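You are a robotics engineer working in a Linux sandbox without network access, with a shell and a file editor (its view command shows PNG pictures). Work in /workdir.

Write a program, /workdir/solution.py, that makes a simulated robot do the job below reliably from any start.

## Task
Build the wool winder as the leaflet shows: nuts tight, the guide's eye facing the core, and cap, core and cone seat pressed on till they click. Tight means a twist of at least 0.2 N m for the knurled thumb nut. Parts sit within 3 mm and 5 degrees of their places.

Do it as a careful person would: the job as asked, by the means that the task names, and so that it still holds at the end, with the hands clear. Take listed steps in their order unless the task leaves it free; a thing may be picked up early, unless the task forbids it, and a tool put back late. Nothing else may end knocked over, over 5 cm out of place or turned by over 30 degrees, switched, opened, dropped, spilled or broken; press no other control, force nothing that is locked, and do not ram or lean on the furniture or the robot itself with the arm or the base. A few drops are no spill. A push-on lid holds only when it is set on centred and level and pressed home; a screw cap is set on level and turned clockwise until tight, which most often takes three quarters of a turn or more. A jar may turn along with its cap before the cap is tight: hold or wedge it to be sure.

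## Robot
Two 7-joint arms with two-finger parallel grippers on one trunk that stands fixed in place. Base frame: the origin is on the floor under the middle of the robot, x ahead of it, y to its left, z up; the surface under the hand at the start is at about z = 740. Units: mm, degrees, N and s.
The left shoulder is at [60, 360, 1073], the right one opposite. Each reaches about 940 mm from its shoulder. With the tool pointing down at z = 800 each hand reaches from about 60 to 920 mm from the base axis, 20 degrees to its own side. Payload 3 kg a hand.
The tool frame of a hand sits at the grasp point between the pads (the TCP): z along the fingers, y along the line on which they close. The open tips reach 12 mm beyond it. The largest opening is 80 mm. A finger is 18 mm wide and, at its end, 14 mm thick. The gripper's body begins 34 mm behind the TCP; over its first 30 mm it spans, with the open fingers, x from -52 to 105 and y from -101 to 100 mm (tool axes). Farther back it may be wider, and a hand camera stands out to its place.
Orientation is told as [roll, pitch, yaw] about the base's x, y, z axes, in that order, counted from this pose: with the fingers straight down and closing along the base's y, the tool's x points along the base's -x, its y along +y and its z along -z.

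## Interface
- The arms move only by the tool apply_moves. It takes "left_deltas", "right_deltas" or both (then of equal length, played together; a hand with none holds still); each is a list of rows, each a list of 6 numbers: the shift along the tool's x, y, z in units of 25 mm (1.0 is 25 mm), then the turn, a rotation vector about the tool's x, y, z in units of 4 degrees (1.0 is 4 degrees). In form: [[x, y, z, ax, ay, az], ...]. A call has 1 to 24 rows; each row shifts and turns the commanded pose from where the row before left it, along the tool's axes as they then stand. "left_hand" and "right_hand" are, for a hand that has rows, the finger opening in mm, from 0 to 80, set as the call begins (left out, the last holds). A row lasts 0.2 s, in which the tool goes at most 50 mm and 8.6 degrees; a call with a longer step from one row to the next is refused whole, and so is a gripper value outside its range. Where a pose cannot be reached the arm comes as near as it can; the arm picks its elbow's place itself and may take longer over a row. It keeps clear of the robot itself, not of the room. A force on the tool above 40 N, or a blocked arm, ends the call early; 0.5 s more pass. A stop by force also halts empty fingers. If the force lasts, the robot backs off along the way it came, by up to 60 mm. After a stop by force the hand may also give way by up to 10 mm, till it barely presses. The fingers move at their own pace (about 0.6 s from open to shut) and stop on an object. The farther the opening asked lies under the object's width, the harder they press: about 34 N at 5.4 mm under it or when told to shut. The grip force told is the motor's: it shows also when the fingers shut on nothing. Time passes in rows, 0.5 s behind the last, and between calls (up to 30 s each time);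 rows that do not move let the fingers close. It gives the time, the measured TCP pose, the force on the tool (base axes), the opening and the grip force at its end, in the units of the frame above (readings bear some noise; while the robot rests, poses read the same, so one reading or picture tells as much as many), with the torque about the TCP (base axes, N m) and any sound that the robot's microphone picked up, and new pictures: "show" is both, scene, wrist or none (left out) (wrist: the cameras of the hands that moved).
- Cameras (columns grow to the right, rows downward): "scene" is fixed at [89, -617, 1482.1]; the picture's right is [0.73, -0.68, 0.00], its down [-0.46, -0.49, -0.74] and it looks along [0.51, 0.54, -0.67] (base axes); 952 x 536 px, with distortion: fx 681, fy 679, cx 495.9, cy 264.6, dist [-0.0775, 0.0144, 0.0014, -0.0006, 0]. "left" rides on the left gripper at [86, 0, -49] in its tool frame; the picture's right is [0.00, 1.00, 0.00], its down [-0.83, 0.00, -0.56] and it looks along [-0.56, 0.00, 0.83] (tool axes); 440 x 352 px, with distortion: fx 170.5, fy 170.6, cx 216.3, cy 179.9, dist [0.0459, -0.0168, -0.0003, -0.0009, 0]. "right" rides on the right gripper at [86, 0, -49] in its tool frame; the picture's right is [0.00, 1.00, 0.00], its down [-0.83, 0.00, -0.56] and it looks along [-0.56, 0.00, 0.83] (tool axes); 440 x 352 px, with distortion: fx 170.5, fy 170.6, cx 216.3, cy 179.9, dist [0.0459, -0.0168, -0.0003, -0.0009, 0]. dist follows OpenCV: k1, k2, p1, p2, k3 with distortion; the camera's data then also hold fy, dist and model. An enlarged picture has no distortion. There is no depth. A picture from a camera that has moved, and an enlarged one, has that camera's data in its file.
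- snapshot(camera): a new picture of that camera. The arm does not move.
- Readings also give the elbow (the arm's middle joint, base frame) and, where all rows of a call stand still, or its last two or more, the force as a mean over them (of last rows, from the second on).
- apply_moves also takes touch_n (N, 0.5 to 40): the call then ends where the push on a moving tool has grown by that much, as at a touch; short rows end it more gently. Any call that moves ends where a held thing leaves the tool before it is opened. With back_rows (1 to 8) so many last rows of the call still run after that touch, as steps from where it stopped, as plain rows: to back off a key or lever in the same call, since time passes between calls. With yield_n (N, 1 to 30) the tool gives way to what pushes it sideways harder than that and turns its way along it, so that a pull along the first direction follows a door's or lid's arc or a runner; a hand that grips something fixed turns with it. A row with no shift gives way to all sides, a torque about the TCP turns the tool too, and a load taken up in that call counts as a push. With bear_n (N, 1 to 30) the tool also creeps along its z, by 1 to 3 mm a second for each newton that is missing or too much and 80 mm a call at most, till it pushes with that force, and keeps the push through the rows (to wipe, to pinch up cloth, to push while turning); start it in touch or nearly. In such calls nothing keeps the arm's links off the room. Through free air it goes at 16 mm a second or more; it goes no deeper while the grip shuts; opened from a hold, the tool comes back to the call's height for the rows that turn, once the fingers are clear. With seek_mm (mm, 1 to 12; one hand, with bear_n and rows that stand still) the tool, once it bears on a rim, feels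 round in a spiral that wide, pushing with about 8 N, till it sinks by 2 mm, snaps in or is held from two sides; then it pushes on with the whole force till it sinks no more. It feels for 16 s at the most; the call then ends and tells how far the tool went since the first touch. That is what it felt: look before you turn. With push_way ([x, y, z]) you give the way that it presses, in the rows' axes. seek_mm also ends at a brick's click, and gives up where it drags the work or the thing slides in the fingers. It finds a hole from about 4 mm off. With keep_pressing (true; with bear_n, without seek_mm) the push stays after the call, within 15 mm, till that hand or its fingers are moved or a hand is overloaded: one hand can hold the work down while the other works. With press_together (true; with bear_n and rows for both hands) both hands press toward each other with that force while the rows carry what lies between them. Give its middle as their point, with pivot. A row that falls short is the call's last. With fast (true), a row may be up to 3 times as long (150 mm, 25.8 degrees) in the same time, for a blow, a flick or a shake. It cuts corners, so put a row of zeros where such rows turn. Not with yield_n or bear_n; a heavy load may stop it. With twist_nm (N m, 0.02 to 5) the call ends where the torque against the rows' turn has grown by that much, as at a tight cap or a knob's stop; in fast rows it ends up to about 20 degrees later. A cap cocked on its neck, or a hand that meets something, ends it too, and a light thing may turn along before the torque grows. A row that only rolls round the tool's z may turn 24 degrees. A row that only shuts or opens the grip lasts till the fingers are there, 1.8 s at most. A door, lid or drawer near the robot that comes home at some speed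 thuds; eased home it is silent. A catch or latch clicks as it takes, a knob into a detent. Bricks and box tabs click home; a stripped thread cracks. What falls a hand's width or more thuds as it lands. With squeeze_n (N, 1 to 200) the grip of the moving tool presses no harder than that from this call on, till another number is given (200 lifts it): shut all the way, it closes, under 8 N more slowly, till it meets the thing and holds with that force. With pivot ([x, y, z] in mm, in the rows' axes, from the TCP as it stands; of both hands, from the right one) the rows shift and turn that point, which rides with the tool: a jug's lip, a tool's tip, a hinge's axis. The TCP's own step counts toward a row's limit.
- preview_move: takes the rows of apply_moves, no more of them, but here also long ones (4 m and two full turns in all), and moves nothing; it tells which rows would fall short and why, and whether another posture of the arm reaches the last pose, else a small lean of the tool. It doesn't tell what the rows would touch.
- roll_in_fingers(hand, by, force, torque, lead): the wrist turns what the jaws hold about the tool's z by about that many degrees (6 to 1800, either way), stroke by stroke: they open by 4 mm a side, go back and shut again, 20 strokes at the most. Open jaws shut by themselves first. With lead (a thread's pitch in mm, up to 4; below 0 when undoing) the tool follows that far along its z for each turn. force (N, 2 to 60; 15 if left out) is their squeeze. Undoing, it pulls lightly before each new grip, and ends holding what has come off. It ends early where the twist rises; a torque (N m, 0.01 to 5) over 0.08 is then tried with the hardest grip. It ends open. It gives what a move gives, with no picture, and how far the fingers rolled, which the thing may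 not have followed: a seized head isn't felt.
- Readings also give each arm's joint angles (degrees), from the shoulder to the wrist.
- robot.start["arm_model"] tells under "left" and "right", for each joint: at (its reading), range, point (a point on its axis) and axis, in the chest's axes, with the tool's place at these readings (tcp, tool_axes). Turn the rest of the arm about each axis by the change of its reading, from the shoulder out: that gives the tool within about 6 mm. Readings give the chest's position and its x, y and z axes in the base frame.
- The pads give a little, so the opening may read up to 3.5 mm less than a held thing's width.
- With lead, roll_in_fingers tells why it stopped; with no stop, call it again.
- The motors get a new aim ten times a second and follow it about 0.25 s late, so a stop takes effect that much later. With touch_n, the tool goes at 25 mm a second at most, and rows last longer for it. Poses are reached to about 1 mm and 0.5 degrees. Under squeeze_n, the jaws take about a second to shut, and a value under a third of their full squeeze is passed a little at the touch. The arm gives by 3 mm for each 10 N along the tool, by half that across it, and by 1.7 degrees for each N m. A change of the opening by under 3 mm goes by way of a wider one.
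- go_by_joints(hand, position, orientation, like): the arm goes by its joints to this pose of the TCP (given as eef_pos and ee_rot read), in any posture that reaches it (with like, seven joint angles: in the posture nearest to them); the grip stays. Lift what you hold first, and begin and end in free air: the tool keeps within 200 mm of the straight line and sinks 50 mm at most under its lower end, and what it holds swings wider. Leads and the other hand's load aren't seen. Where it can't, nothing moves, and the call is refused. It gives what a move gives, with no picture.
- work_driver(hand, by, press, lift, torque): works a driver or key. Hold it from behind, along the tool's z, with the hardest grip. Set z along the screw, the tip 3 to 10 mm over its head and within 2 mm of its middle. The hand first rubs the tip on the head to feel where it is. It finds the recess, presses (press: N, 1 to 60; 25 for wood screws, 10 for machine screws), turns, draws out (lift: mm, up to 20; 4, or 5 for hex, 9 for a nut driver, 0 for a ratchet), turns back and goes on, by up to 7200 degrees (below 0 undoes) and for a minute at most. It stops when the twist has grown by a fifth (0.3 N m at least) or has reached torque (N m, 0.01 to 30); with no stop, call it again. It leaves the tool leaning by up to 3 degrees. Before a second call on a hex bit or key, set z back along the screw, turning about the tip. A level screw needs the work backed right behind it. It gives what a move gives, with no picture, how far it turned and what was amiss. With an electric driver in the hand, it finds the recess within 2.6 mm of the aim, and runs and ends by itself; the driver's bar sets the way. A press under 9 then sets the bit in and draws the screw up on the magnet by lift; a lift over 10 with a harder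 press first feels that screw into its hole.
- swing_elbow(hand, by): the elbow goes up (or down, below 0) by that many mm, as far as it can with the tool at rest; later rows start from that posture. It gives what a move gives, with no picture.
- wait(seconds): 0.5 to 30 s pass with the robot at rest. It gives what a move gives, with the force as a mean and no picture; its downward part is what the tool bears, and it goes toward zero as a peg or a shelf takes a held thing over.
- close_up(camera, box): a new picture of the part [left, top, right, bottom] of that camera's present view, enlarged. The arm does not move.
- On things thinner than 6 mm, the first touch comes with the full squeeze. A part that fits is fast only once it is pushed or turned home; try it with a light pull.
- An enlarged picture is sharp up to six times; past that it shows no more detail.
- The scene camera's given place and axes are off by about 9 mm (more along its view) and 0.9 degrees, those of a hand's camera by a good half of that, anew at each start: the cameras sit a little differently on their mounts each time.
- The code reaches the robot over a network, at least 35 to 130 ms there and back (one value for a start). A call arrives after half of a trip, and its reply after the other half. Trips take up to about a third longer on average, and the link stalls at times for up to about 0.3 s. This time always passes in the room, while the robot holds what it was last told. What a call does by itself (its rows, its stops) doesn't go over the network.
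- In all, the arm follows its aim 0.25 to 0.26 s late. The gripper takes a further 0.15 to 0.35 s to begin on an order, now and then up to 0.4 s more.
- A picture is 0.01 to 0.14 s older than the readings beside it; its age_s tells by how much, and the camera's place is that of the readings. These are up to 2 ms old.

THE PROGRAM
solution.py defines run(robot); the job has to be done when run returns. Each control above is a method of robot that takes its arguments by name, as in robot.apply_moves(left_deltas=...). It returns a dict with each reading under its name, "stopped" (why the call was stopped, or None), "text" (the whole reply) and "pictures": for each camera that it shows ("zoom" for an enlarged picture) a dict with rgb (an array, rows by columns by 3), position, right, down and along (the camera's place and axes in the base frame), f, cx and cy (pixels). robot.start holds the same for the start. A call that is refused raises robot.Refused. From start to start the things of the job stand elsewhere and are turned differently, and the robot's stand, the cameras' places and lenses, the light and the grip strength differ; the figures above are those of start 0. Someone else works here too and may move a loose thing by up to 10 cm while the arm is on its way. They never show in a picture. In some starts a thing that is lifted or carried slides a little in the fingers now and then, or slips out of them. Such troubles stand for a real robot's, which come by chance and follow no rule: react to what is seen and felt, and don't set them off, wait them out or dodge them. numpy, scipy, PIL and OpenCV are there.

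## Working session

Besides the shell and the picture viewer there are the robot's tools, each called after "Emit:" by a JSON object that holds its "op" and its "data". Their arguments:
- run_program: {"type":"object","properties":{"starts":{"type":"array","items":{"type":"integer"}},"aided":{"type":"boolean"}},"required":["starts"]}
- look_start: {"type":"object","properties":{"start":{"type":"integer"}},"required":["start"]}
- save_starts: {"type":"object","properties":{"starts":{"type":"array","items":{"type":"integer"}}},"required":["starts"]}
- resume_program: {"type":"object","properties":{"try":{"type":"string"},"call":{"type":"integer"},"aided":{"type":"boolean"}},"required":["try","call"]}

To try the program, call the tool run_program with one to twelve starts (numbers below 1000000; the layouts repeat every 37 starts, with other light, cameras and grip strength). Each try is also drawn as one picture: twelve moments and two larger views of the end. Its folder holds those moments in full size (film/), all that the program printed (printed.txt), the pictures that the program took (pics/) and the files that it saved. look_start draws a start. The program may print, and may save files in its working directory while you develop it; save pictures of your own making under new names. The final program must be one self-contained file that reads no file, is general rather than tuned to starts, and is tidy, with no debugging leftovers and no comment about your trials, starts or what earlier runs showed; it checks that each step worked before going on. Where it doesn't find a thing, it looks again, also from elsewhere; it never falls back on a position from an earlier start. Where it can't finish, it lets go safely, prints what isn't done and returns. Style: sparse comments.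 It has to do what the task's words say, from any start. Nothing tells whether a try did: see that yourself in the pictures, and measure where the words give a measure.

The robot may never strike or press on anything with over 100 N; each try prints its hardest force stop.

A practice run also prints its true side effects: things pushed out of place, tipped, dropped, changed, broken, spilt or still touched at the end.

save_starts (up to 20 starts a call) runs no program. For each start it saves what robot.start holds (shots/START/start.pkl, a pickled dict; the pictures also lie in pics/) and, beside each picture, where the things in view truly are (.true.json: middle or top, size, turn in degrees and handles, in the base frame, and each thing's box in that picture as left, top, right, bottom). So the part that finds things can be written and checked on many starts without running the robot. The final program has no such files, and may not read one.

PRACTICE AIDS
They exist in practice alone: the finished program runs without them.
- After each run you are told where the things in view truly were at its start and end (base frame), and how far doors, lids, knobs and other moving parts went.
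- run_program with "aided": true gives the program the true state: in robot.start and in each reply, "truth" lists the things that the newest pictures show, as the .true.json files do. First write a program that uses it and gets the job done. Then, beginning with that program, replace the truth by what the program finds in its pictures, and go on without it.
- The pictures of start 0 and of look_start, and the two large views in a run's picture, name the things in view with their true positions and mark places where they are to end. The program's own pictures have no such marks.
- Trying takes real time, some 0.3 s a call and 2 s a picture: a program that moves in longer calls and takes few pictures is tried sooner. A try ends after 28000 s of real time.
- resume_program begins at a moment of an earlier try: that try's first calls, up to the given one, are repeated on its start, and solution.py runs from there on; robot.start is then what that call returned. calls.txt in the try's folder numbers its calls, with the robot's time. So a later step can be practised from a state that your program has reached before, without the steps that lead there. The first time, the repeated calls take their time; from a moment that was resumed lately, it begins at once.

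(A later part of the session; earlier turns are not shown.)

Emit:
{"op": "run_program", "data": {"starts": [38,49,6,7,8,9,10,11], "aided": true}}

```text
start 38: the program ran to its end; ended at 968 s after 547 calls; force stops 0; side effects: none; picture: runs/019_start38/film.png
truly, at the start (base frame, mm): large white gear middle [445.0, 249.0, 762.0], turned -23.0 degrees; yellow gear middle [565.0, 291.0, 751.0], turned -160.0 degrees; small orange gear middle [599.0, 447.0, 762.0], turned -118.0 degrees; black spacer middle [463.0, 96.0, 752.0], turned -35.0 degrees; black spacer middle [548.0, 170.0, 752.0], turned -86.0 degrees; gear cover middle [751.0, 302.0, 757.0], turned -87.0 degrees; red crank middle [533.0, -538.0, 764.0], turned 108.0 degrees; black platter middle [545.0, -289.0, 760.0], turned 172.0 degrees; yarn guide middle [760.0, -408.0, 807.0], turned 6.0 degrees; white tension disc middle [908.0, -364.0, 744.0], turned -149.0 degrees; white tension disc middle [474.0, -170.0, 744.0], turned 32.0 degrees; tension spring middle [651.0, -416.0, 749.0], turned -43.0 degrees; black axle cap middle [762.0, 13.0, 748.0], turned 115.0 degrees; teal core middle [674.0, -290.0, 781.0], turned -89.0 degrees; knurled thumb nut middle [668.0, 286.0, 748.0], turned 4.0 degrees; knurled thumb nut middle [728.0, -118.0, 748.0], turned -99.0 degrees
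truly, at the end (base frame, mm): large white gear middle [622.0, 51.0, 776.0], turned -30.0 degrees; yellow gear middle [622.0, -10.0, 765.0], turned 174.0 degrees; small orange gear middle [622.0, -46.0, 776.0], turned -154.0 degrees; black spacer middle [622.0, 105.0, 764.0], turned -35.0 degrees; black spacer middle [622.0, -100.0, 764.0], turned -101.0 degrees; gear cover middle [622.0, 2.0, 780.0], turned -90.0 degrees; red crank middle [623.0, 71.0, 815.0], turned -93.0 degrees; black platter middle [622.0, -46.0, 806.0], turned -154.0 degrees; yarn guide middle [552.0, -46.0, 811.0], turned 90.0 degrees; white tension disc middle [558.0, -135.0, 777.0], turned -134.0 degrees; white tension disc middle [557.0, -134.0, 768.0], turned 34.0 degrees; tension spring middle [535.0, -135.0, 761.0], turned -18.0 degrees; black axle cap middle [622.0, 50.0, 820.0], turned 116.0 degrees; teal core middle [622.0, -46.0, 848.0], turned -67.0 degrees; knurled thumb nut middle [557.0, -135.0, 808.0], turned -41.0 degrees; knurled thumb nut middle [622.0, 105.0, 791.0], turned -114.0 degrees
cpu 77 s, clock 968 s

start 49: the program ran to its end; ended at 878 s after 538 calls; force stops 0; side effects: none; picture: runs/019_start49/film.png
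truly, at the start (base frame, mm): large white gear middle [458.0, 522.0, 762.0], turned 55.0 degrees; yellow gear middle [613.0, 589.0, 751.0], turned 33.0 degrees; small orange gear middle [532.0, 319.0, 762.0], turned 154.0 degrees; black spacer middle [478.0, 63.0, 752.0], turned -114.0 degrees; black spacer middle [472.0, 200.0, 752.0], turned -175.0 degrees; gear cover middle [760.0, 333.0, 757.0], turned -91.0 degrees; red crank middle [408.0, -51.0, 764.0], turned 46.0 degrees; black platter middle [609.0, -204.0, 760.0], turned -37.0 degrees; yarn guide middle [740.0, -308.0, 807.0], turned 3.0 degrees; white tension disc middle [545.0, -387.0, 744.0], turned -63.0 degrees; white tension disc middle [772.0, 22.0, 744.0], turned 40.0 degrees; tension spring middle [711.0, -207.0, 757.0], turned -33.0 degrees; black axle cap middle [747.0, 74.0, 748.0], turned 82.0 degrees; teal core middle [938.0, -230.0, 781.0], turned 87.0 degrees; knurled thumb nut middle [379.0, 200.0, 748.0], turned -174.0 degrees; knurled thumb nut middle [710.0, 168.0, 748.0], turned -18.0 degrees
truly, at the end (base frame, mm): large white gear middle [622.0, 150.0, 776.0], turned 15.0 degrees; yellow gear middle [622.0, 90.0, 765.0], turned -15.0 degrees; small orange gear middle [622.0, 54.0, 776.0], turned 135.0 degrees; black spacer middle [622.0, 205.0, 764.0], turned -99.0 degrees; black spacer middle [622.0, 0.0, 764.0], turned 170.0 degrees; gear cover middle [621.0, 102.0, 780.0], turned -90.0 degrees; red crank middle [627.0, 170.0, 815.0], turned -105.0 degrees; black platter middle [622.0, 54.0, 806.0], turned -45.0 degrees; yarn guide middle [552.0, 54.0, 811.0], turned 90.0 degrees; white tension disc middle [557.0, -35.0, 777.0], turned -33.0 degrees; white tension disc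 middle [557.0, -35.0, 768.0], turned 41.0 degrees; tension spring middle [557.0, -36.0, 791.0], turned 47.0 degrees; black axle cap middle [622.0, 150.0, 819.0], turned 81.0 degrees; teal core middle [622.0, 54.0, 848.0], turned 102.0 degrees; knurled thumb nut middle [557.0, -35.0, 808.0], turned 126.0 degrees; knurled thumb nut middle [622.0, 205.0, 791.0], turned -49.0 degrees
cpu 63 s, clock 878 s

start 6: the program ran to its end; ended at 571 s after 402 calls; force stops 0; side effects: none; picture: runs/019_start6/film.png
truly, at the start (base frame, mm): large white gear middle [615.0, 413.0, 762.0], turned -68.0 degrees; yellow gear middle [444.0, 256.0, 751.0], turned 8.0 degrees; small orange gear middle [823.0, 95.0, 762.0], turned 61.0 degrees; black spacer middle [538.0, 317.0, 752.0], turned -143.0 degrees; black spacer middle [501.0, 151.0, 752.0], turned -19.0 degrees; gear cover middle [808.0, 282.0, 757.0], turned -86.0 degrees; red crank middle [593.0, -354.0, 764.0], turned -29.0 degrees; black platter middle [538.0, 89.0, 760.0], turned 18.0 degrees; yarn guide middle [809.0, -363.0, 807.0], turned 4.0 degrees; white tension disc middle [771.0, -51.0, 744.0], turned 13.0 degrees; white tension disc middle [619.0, -441.0, 744.0], turned -50.0 degrees; tension spring middle [584.0, -201.0, 749.0], turned 98.0 degrees; black axle cap middle [793.0, -98.0, 748.0], turned -110.0 degrees; teal core middle [780.0, -499.0, 781.0], turned -87.0 degrees; knurled thumb nut middle [572.0, 254.0, 748.0], turned -151.0 degrees; knurled thumb nut middle [733.0, 304.0, 748.0], turned 59.0 degrees
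truly, at the end (base frame, mm): large white gear middle [672.0, 101.0, 776.0], turned -85.0 degrees; yellow gear middle [672.0, 40.0, 775.0], turned -21.0 degrees; small orange gear middle [672.0, 4.0, 776.0], turned 72.0 degrees; black spacer middle [672.0, -50.0, 764.0], turned -172.0 degrees; black spacer middle [672.0, 155.0, 764.0], turned -18.0 degrees; gear cover middle [620.0, 51.0, 771.0], turned -87.0 degrees; red crank middle [593.0, -354.0, 764.0], turned -29.0 degrees; black platter middle [538.0, 89.0, 760.0], turned 18.0 degrees; yarn guide middle [809.0, -363.0, 807.0], turned 4.0 degrees; white tension disc middle [771.0, -51.0, 744.0], turned 13.0 degrees; white tension disc middle [619.0, -441.0, 744.0], turned -50.0 degrees; tension spring middle [584.0, -201.0, 749.0], turned 98.0 degrees; black axle cap middle [793.0, -98.0, 748.0], turned -110.0 degrees; teal core middle [780.0, -499.0, 781.0], turned -87.0 degrees; knurled thumb nut middle [572.0, 254.0, 748.0], turned -151.0 degrees; knurled thumb nut middle [733.0, 304.0, 748.0], turned 59.0 degrees
Stopped: the gear cover could not be taken. Not done: gear cover, thumb nut, thumb nut, crank, platter, axle cap, core, tension disc, tension disc, tension spring, thumb nut, cone seat, yarn guide
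cpu 129 s, clock 571 s

start 7: the program ran to its end; ended at 799 s after 463 calls; force stops 0; side effects: none; picture: runs/019_start7/film.png
truly, at the start (base frame, mm): large white gear middle [524.0, 405.0, 762.0], turned 164.0 degrees; yellow gear middle [810.0, 432.0, 751.0], turned -40.0 degrees; small orange gear middle [750.0, 89.0, 762.0], turned -172.0 degrees; black spacer middle [672.0, 184.0, 752.0], turned 9.0 degrees; black spacer middle [457.0, 184.0, 752.0], turned -65.0 degrees; gear cover middle [760.0, 247.0, 757.0], turned -88.0 degrees; red crank middle [666.0, -290.0, 757.0], turned 69.0 degrees; black platter middle [482.0, -117.0, 760.0], turned -78.0 degrees; yarn guide middle [741.0, -422.0, 807.0], turned -1.0 degrees; white tension disc middle [888.0, -324.0, 744.0], turned -121.0 degrees; white tension disc middle [804.0, -417.0, 744.0], turned 176.0 degrees; tension spring middle [811.0, -334.0, 749.0], turned 135.0 degrees; black axle cap middle [465.0, -265.0, 748.0], turned -40.0 degrees; teal core middle [610.0, -310.0, 781.0], turned 97.0 degrees; knurled thumb nut middle [686.0, 279.0, 748.0], turned 20.0 degrees; knurled thumb nut middle [475.0, -36.0, 748.0], turned -146.0 degrees
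truly, at the end (base frame, mm): large white gear middle [622.0, 50.0, 776.0], turned 135.0 degrees; yellow gear middle [622.0, -10.0, 765.0], turned -75.0 degrees; small orange gear middle [622.0, -46.0, 776.0], turned 165.0 degrees; black spacer middle [622.0, 105.0, 764.0], turned -7.0 degrees; black spacer middle [622.0, -100.0, 764.0], turned -95.0 degrees; gear cover middle [622.0, 3.0, 780.0], turned -90.0 degrees; red crank middle [666.0, -290.0, 757.0], turned 69.0 degrees; black platter middle [482.0, -117.0, 760.0], turned -78.0 degrees; yarn guide middle [741.0, -422.0, 807.0], turned -1.0 degrees; white tension disc middle [888.0, -324.0, 744.0], turned -121.0 degrees; white tension disc middle [804.0, -417.0, 744.0], turned 176.0 degrees; tension spring middle [811.0, -334.0, 749.0], turned 135.0 degrees; black axle cap middle [465.0, -265.0, 748.0], turned -40.0 degrees; teal core middle [610.0, -310.0, 781.0], turned 97.0 degrees; knurled thumb nut middle [686.0, 279.0, 748.0], turned 20.0 degrees; knurled thumb nut middle [475.0, -36.0, 748.0], turned -146.0 degrees
Stopped: the nut is not tight yet. Not done: thumb nut, thumb nut, crank, platter, axle cap, core, tension disc, tension disc, tension spring, thumb nut, cone seat, yarn guide
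cpu 50 s, clock 798 s

start 8: the program ran to its end; ended at 1322 s after 777 calls; force stops 0; side effects: none; picture: runs/019_start8/film.png
truly, at the start (base frame, mm): large white gear middle [537.0, 337.0, 762.0], turned 177.0 degrees; yellow gear middle [509.0, 446.0, 751.0], turned -15.0 degrees; small orange gear middle [668.0, 464.0, 762.0], turned -89.0 degrees; black spacer middle [889.0, 360.0, 752.0], turned -37.0 degrees; black spacer middle [686.0, 329.0, 752.0], turned -151.0 degrees; gear cover middle [762.0, 406.0, 757.0], turned -92.0 degrees; red crank middle [702.0, -197.0, 753.0], turned -47.0 degrees; black platter middle [896.0, -359.0, 760.0], turned 3.0 degrees; yarn guide middle [795.0, -313.0, 807.0], turned 9.0 degrees; white tension disc middle [771.0, -17.0, 744.0], turned 93.0 degrees; white tension disc middle [833.0, -80.0, 744.0], turned -31.0 degrees; tension spring middle [561.0, -169.0, 749.0], turned 5.0 degrees; black axle cap middle [756.0, -91.0, 748.0], turned 57.0 degrees; teal core middle [893.0, -174.0, 781.0], turned -37.0 degrees; knurled thumb nut middle [754.0, 194.0, 748.0], turned 170.0 degrees; knurled thumb nut middle [838.0, 34.0, 748.0], turned 156.0 degrees
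truly, at the end (base frame, mm): large white gear middle [672.0, 151.0, 776.0], turned 165.0 degrees; yellow gear middle [672.0, 90.0, 765.0], turned -45.0 degrees; small orange gear middle [672.0, 54.0, 776.0], turned -135.0 degrees; black spacer middle [672.0, 0.0, 764.0], turned -39.0 degrees; black spacer middle [672.0, 205.0, 764.0], turned -149.0 degrees; gear cover middle [672.0, 102.0, 780.0], turned -90.0 degrees; red crank middle [686.0, 165.0, 815.0], turned -134.0 degrees; black platter middle [673.0, 54.0, 806.0], turned -15.0 degrees; yarn guide middle [602.0, 54.0, 811.0], turned 90.0 degrees; white tension disc middle [607.0, -34.0, 768.0], turned 92.0 degrees; white tension disc middle [607.0, -35.0, 777.0], turned -16.0 degrees; tension spring middle [606.0, -34.0, 791.0], turned 18.0 degrees; black axle cap middle [672.0, 151.0, 819.0], turned 72.0 degrees; teal core middle [673.0, 54.0, 848.0], turned -22.0 degrees; knurled thumb nut middle [672.0, 205.0, 791.0], turned 134.0 degrees; knurled thumb nut middle [672.0, 0.0, 791.0], turned 120.0 degrees
cpu 144 s, clock 1322 s

start 9: the program ran to its end; ended at 848 s after 516 calls; force stops 0; side effects: none; picture: runs/019_start9/film.png
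truly, at the start (base frame, mm): large white gear middle [411.0, 56.0, 762.0], turned 104.0 degrees; yellow gear middle [398.0, 155.0, 751.0], turned -176.0 degrees; small orange gear middle [533.0, 416.0, 762.0], turned 5.0 degrees; black spacer middle [484.0, 332.0, 752.0], turned -157.0 degrees; black spacer middle [877.0, 226.0, 752.0], turned -103.0 degrees; gear cover middle [741.0, 322.0, 757.0], turned -93.0 degrees; red crank middle [490.0, -203.0, 764.0], turned -130.0 degrees; black platter middle [589.0, -324.0, 760.0], turned -87.0 degrees; yarn guide middle [761.0, -358.0, 807.0], turned -6.0 degrees; white tension disc middle [495.0, 16.0, 744.0], turned -130.0 degrees; white tension disc middle [397.0, -69.0, 744.0], turned -54.0 degrees; tension spring middle [714.0, -248.0, 749.0], turned -1.0 degrees; black axle cap middle [484.0, -96.0, 748.0], turned -44.0 degrees; teal core middle [742.0, -145.0, 781.0], turned -111.0 degrees; knurled thumb nut middle [743.0, 15.0, 748.0], turned -148.0 degrees; knurled thumb nut middle [737.0, -79.0, 748.0], turned 2.0 degrees
truly, at the end (base frame, mm): large white gear middle [622.0, 101.0, 776.0], turned 90.0 degrees; yellow gear middle [622.0, 40.0, 765.0], turned 158.0 degrees; small orange gear middle [622.0, 4.0, 776.0], turned -30.0 degrees; black spacer middle [622.0, 155.0, 764.0], turned -173.0 degrees; black spacer middle [622.0, -50.0, 764.0], turned -144.0 degrees; gear cover middle [621.0, 53.0, 780.0], turned -90.0 degrees; red crank middle [622.0, 121.0, 815.0], turned -90.0 degrees; black platter middle [622.0, 4.0, 806.0], turned -30.0 degrees; yarn guide middle [552.0, 4.0, 811.0], turned 90.0 degrees; white tension disc middle [557.0, -85.0, 768.0], turned -147.0 degrees; white tension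 disc middle [557.0, -85.0, 777.0], turned -71.0 degrees; tension spring middle [556.0, -86.0, 791.0], turned 14.0 degrees; black axle cap middle [622.0, 101.0, 819.0], turned -44.0 degrees; teal core middle [622.0, 4.0, 848.0], turned -96.0 degrees; knurled thumb nut middle [622.0, 155.0, 791.0], turned -174.0 degrees; knurled thumb nut middle [622.0, -50.0, 791.0], turned -20.0 degrees
cpu 57 s, clock 848 s

start 10: the program ran to its end; ended at 1238 s after 724 calls; force stops 1, the hardest at 40 N; side effects: none; picture: runs/019_start10/film.png
truly, at the start (base frame, mm): large white gear middle [393.0, 225.0, 762.0], turned 138.0 degrees; yellow gear middle [690.0, 498.0, 751.0], turned -24.0 degrees; small orange gear middle [872.0, 285.0, 762.0], turned -155.0 degrees; black spacer middle [673.0, 257.0, 752.0], turned 102.0 degrees; black spacer middle [713.0, 55.0, 752.0], turned 33.0 degrees; gear cover middle [756.0, 298.0, 757.0], turned -91.0 degrees; red crank middle [408.0, -58.0, 764.0], turned 109.0 degrees; black platter middle [780.0, -158.0, 760.0], turned -103.0 degrees; yarn guide middle [767.0, -369.0, 807.0], turned 7.0 degrees; white tension disc middle [521.0, -464.0, 744.0], turned 91.0 degrees; white tension disc middle [410.0, -346.0, 744.0], turned -134.0 degrees; tension spring middle [667.0, -230.0, 749.0], turned -13.0 degrees; black axle cap middle [472.0, 124.0, 748.0], turned 40.0 degrees; teal core middle [641.0, -301.0, 781.0], turned 150.0 degrees; knurled thumb nut middle [513.0, 225.0, 748.0], turned -22.0 degrees; knurled thumb nut middle [609.0, 241.0, 748.0], turned 39.0 degrees
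truly, at the end (base frame, mm): large white gear middle [622.0, 101.0, 776.0], turned 140.0 degrees; yellow gear middle [622.0, 40.0, 765.0], turned -68.0 degrees; small orange gear middle [622.0, 4.0, 776.0], turned -174.0 degrees; black spacer middle [622.0, -50.0, 764.0], turned 38.0 degrees; black spacer middle [622.0, 155.0, 764.0], turned 29.0 degrees; gear cover middle [622.0, 53.0, 780.0], turned -90.0 degrees; red crank middle [626.0, 121.0, 815.0], turned -101.0 degrees; black platter middle [622.0, 4.0, 806.0], turned -114.0 degrees; yarn guide middle [552.0, 4.0, 811.0], turned 90.0 degrees; white tension disc middle [557.0, -84.0, 777.0], turned 135.0 degrees; white tension disc middle [557.0, -85.0, 768.0], turned -104.0 degrees; tension spring middle [557.0, -86.0, 791.0], turned 2.0 degrees; black axle cap middle [622.0, 101.0, 819.0], turned 38.0 degrees; teal core middle [622.0, 4.0, 848.0], turned 180.0 degrees; knurled thumb nut middle [557.0, -85.0, 808.0], turned -87.0 degrees; knurled thumb nut middle [622.0, -50.0, 791.0], turned -11.0 degrees
cpu 80 s, clock 1238 s

start 11: the program ran to its end; ended at 943 s after 549 calls; force stops 0; side effects: none; picture: runs/019_start11/film.png
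truly, at the start (base frame, mm): large white gear middle [503.0, 470.0, 762.0], turned -135.0 degrees; yellow gear middle [484.0, 355.0, 751.0], turned -30.0 degrees; small orange gear middle [807.0, 532.0, 762.0], turned 59.0 degrees; black spacer middle [605.0, 428.0, 752.0], turned 141.0 degrees; black spacer middle [592.0, 549.0, 752.0], turned 12.0 degrees; gear cover middle [787.0, 369.0, 757.0], turned -89.0 degrees; red crank middle [454.0, 78.0, 764.0], turned -92.0 degrees; black platter middle [808.0, -349.0, 760.0], turned 110.0 degrees; yarn guide middle [688.0, -235.0, 807.0], turned -25.0 degrees; white tension disc middle [727.0, 27.0, 744.0], turned 82.0 degrees; white tension disc middle [536.0, -165.0, 744.0], turned 8.0 degrees; tension spring middle [517.0, -239.0, 749.0], turned -141.0 degrees; black axle cap middle [722.0, 159.0, 748.0], turned 87.0 degrees; teal core middle [645.0, -352.0, 781.0], turned -118.0 degrees; knurled thumb nut middle [486.0, -123.0, 748.0], turned 63.0 degrees; knurled thumb nut middle [752.0, 208.0, 748.0], turned 160.0 degrees
truly, at the end (base frame, mm): large white gear middle [622.0, 200.0, 776.0], turned -164.0 degrees; yellow gear middle [622.0, 140.0, 765.0], turned -49.0 degrees; small orange gear middle [622.0, 103.0, 776.0], turned 28.0 degrees; black spacer middle [622.0, 255.0, 764.0], turned 127.0 degrees; black spacer middle [621.0, 50.0, 764.0], turned -7.0 degrees; gear cover middle [622.0, 152.0, 780.0], turned -90.0 degrees; red crank middle [627.0, 220.0, 815.0], turned -104.0 degrees; black platter middle [622.0, 104.0, 806.0], turned -32.0 degrees; yarn guide middle [552.0, 104.0, 811.0], turned -90.0 degrees; white tension disc middle [557.0, 15.0, 768.0], turned 60.0 degrees; black axle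 cap middle [622.0, 200.0, 819.0], turned 87.0 degrees; teal core middle [622.0, 104.0, 848.0], turned -73.0 degrees; knurled thumb nut middle [622.0, 255.0, 791.0], turned 135.0 degrees; knurled thumb nut middle [622.0, 50.0, 791.0], turned 75.0 degrees; grey cone seat middle [622.0, -30.0, 770.0], turned -20.0 degrees; blue guest towel middle [676.0, -640.0, 760.0]
cpu 73 s, clock 943 s
```

```bash
cd /workdir/dev; export OMP_NUM_THREADS=1 OPENBLAS_NUM_THREADS=1 && W=190 python rep.py 019_start38; W=190 python rep.py 019_start6;  W=190 python rep.py 019_start7 | head -40
```

```text
== 019_start38 cpu 77 s, clock 968 s
   [114 204s]   verify yellow gear 0.38 [0.45 0.08 0.13] turn -0.13
   [257 492s]   verify white gear 0.32 [0.17 1.02 0.24] turn -15.04
   [271 508s] meeting [430.    0.  850.5] [-0.1   0.99 -0.1 ] [-0.47  0.04  0.88] [428.68 126.42 851.05] [-0.1  -0.99 -0.1 ] [-0.72  0.14 -0.68]
   [334 620s]   sought -3.58 force [0.5 0.6 0.6] off [-0.61 -0.29] clock: 619.7
   [338 628s] unwind right (-143.7 40.0 128.6 148.8 -34.2 63.1 9.3)
   [355 668s] set down yarn guide 0.39 [ 420.06 -239.24  798.46]
   [363 676s] grasp right tension disc tcp in part [ 0.   0.  16.2] lean 32.0 roll (690.44 -180.52) q7 -152.0
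   [383 708s]   load (0.32 0.35) [ 4.05 -0.04 -3.84] [ 0.01 24.42 -0.  ]
   [390 730s]   sought -7.31 force [-0.8 -0.3  1.4] off [-16.26   0.63] clock: 730.5
   [393 733s]   verify tension spring 0.0 [-0.32  0.55 -0.33] turn 0.0
   [395 736s]   verify tension spring 0.26 [-0.17  1.53 -0.02] turn -0.0
   [404 756s]   verify tension spring 0.14 [-1.18 -1.32  0.13] turn 0.0
   seeks 9 torque reads [0.4, 0.36, 0.05, 0.4] heard [(303, 'snap'), (320, 'snap'), (529, 'snap')]
== 019_start6 Stopped: the gear cover could not be taken. Not done: gear cover, thumb nut, thumb nut, crank, platter, axle cap, core, tension disc, tension disc, tension spring, thumb nut, cone seat, yarn guide | cpu 129 s, clock 571 s
   [91 156s]   verify spacer 0.46 [ 0.28 -0.1  -0.19] turn 0.0
   [111 191s]   load (0.79 0.76) [0.73 0.02 3.87] [ 0.01 -0.69  0.09]
   [111 191s]   verify yellow gear 0.05 [ 0.08  0.04 -0.07] turn 1.44
   [111 191s]   verify orange gear 0.46 [ 0.18 -0.36  0.49] turn -5.87
   [112 193s] TROUBLE Slipped('the gear cover left the fingers') ((left [628.1  53.8 843.4] stopped in row 3 (left hand): the held thing left the tool; the commanded pose is now the measured on
   [112 193s] search gear cover 0
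   [131 217s] search gear cover 1
   [145 229s] search gear cover 2
   [159 245s] TROUBLE Trouble('the gear cover could not be taken') ((left [ 431.2  479.5 1029.2] None) (right [ 430.1 -479.6 1030.6] None))
   [159 245s] search gear cover 0
   [167 265s] study ((gear cover 0.1)) [625.43 122.08 767.52] [-0.62  0.28  0.74]
   [167 265s] TROUBLE Trouble('the gear cover could not be taken') ((left [739.  265.6 914.1] None) (right [ 430.1 -479.6 1030.6] None))
   [167 265s] search gear cover 0
   [169 271s] TROUBLE Trouble('the gear cover could not be taken') ((left [639.  223.9 886.6] None) (right [ 430.1 -479.6 1030.6] None))
   [169 271s] search gear cover 0
   [187 298s] search gear cover 1
   [201 313s] search gear cover 2
   [215 328s] search gear cover 3
   [234 356s] study ((gear cover 0.09)) [619.75  99.45 844.57] [0.25 0.63 0.73]
   [234 356s] TROUBLE Trouble('the gear cover could not be taken') ((left [ 428.4  477.7 1032.4] None) (right [ 590.2   89.3 1030.6] None))
   [234 356s] search gear cover 0
   [236 361s] TROUBLE Trouble('the gear cover could not be taken') ((left [ 428.4  477.7 1032.4] None) (right [612.9 139.6 886.4] None))
   [236 361s] search gear cover 0
   [255 385s] search gear cover 1
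   [269 397s] TROUBLE Trouble('the gear cover could not be taken') ((left [ 431.4  480.9 1030.2] None) (right [ 433.5 -479.7 1031.6] None))
   [269 397s] search gear cover 0
   [271 403s] TROUBLE Trouble('the gear cover could not be taken') ((left [ 431.4  480.9 1030.2] None) (right [638.2 -24.2 883.3] None))
   [272 408s] search gear cover 0
   [279 423s] study ((gear cover 0.17)) [628.16 -90.27 826.61] [-0.08  0.18  0.98]
   [279 423s] TROUBLE Trouble('the gear cover could not be taken') ((left [ 430.2  481.4 1028.1] None) (right [ 657.4 -248.7  938.2] None))
   [279 423s] search gear cover 0
   [297 444s] search gear cover 1
   [311 455s] search gear cover 2
   [325 469s] TROUBLE Trouble('the gear cover could not be taken') ((left [ 430.4  478.9 1030. ] None) (right [ 429.9 -479.2 1031.9] None))
   [325 469s] search gear cover 0
   [332 488s] study ((gear cover 0.12)) [625.91 -61.58 821.65] [ 0.74 -0.2   0.64]
   [332 488s] TROUBLE Trouble('the gear cover could not be taken') ((left [ 430.2  481.7 1032.5] None) (right [ 625.7 -259.7  933.1] None))
   [332 488s] search gear cover 0
   [350 511s] search gear cover 1
   [369 533s] study ((gear cover 0.03)) [ 601.15 -138.2   840.35] [-0.9  -0.44 -0.  ]
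   [369 533s] TROUBLE Trouble('the gear cover could not be taken') ((left [ 543.6  -60.2 1026.2] None) (right [ 429.6 -481.9 1028.6] None))
   [369 533s] search gear cover 0
   [388 558s] search gear cover 1
   [402 571s] TROUBLE Trouble('the gear cover could not be taken') ((left [ 428.3  478.3 1031.3] None) (right [ 429.8 -478.6 1030.4] None))
   seeks 2 torque reads [] heard []
== 019_start7 Stopped: the nut is not tight yet. Not done: thumb nut, thumb nut, crank, platter, axle cap, core, tension disc, tension disc, tension spring, thumb nut, cone seat, yarn guide | cpu 50 s, clock 798 s
   [116 209s]   verify yellow gear 0.37 [-0.01 -0.33  0.11] turn -0.3
   [116 209s]   verify orange gear 0.46 [-0.17 -0.08 -0.11] turn -12.95
   [134 235s] set down thumb nut 0.91 [460.18 159.63 749.01]
   [148 259s]   sought 7.99 force [0.5 0.2 0.2] off [-0.48  0.35] clock: 259.2
   [150 266s]   sought 7.97 force [ 0.4 -0.9 -0.1] off [-0.47  0.41] clock: 266.4
   [151 268s] TROUBLE Trouble('the thumb nut did not go on') ((left [622.4 104.8 825.4] None) (right [ 430.2 -480.9 1028.3] None))
   [156 274s] set down thumb nut 0.87 [459.71 160.69 748.97]
   [213 373s] TROUBLE Trouble('the nut is not tight yet') ((left [622.5 104.8 843.2] None) (right [ 430.2 -480.9 1028.3] None))
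   [254 448s] TROUBLE Trouble('the nut is not tight yet') ((left [621.8 104.9 846.4] None) (right [ 430.2 -480.9 1028.3] None))
   [280 491s] TROUBLE Trouble('the nut is not tight yet') ((left [622.1 104.6 847.4] None) (right [ 430.2 -480.9 1028.3] None))
   [306 534s] TROUBLE Trouble('the nut is not tight yet') ((left [621.6 104.8 848.4] None) (right [ 430.2 -480.9 1028.3] None))
   [332 578s] TROUBLE Trouble('the nut is not tight yet') ((left [622.3 105.7 847.9] None) (right [ 430.2 -480.9 1028.3] None))
   [358 621s] TROUBLE Trouble('the nut is not tight yet') ((left [622.8 104.8 848. ] None) (right [ 430.2 -480.9 1028.3] None))
   [384 664s] TROUBLE Trouble('the nut is not tight yet') ((left [622.4 105.3 848.5] None) (right [ 430.2 -480.9 1028.3] None))
   [410 708s] TROUBLE Trouble('the nut is not tight yet') ((left [622.2 105.  847.2] None) (right [ 430.2 -480.9 1028.3] None))
   [436 751s] TROUBLE Trouble('the nut is not tight yet') ((left [623. 106. 847.] None) (right [ 430.2 -480.9 1028.3] None))
   [462 795s] TROUBLE Trouble('the nut is not tight yet') ((left [623.1 105.2 848.8] None) (right [ 430.2 -480.9 1028.3] None))
   seeks 2 torque reads [0.08, 0.06, 0.1, 0.12, 0.03, 0.15, 0.11, 0.12, 0.18, 0.11, 0.15, 0.15, 0.13, 0.12, -0.04, 0.15, 0.19, 0.17, 0.13, 0.06, -0.01, 0.21, 0.2, 0.11, 0.1, 0.15, 0.0, 0.12, 0.06, 0.04, 0.16, 0.15, 0.13, 0.13, 0.08, 0.1, 0.17, 0.19, 0.14, 0.09, 0.05, -0.06, 0.1, 0.01, 0.11, 0.22, 0.2, 0.16, 0.15, -0.04, 0.11, 0.23, 0.14, 0.09, 0.06, 0.02, 0.1, 0.07, 0.09, 0.19, 0.22, 0.15, 0.1, -0.01, 0.12, 0.16, 0.16, 0.14, 0.04, 0.11, 0.12, 0.06, 0.08, 0.19, 0.11, 0.2, 0.04, -0.02, 0.08, 0.18, 0.22, 0.07, 0.12, 0.09, 0.12, 0.07, 0.06, 0.16, 0.2, 0.19, 0.15, 0.08, 0.05, 0.1, 0.22, 0.2, 0.11, -0.01, 0.1, 0.1, 0.02, 0.15, 0.21, 0.12, 0.15, 0.05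, 0.08, 0.14, 0.18, 0.21, 0.17, 0.04, 0.21, 0.1, 0.05, 0.05, 0.14, 0.16, 0.19, 0.13, 0.02, 0.06, 0.22, 0.2, 0.18, 0.1, 0.18, 0.11, 0.09, -0.01, 0.1, 0.15, 0.18, 0.06, 0.06, -0.06, 0.15, 0.19, 0.18, 0.11] heard []
```

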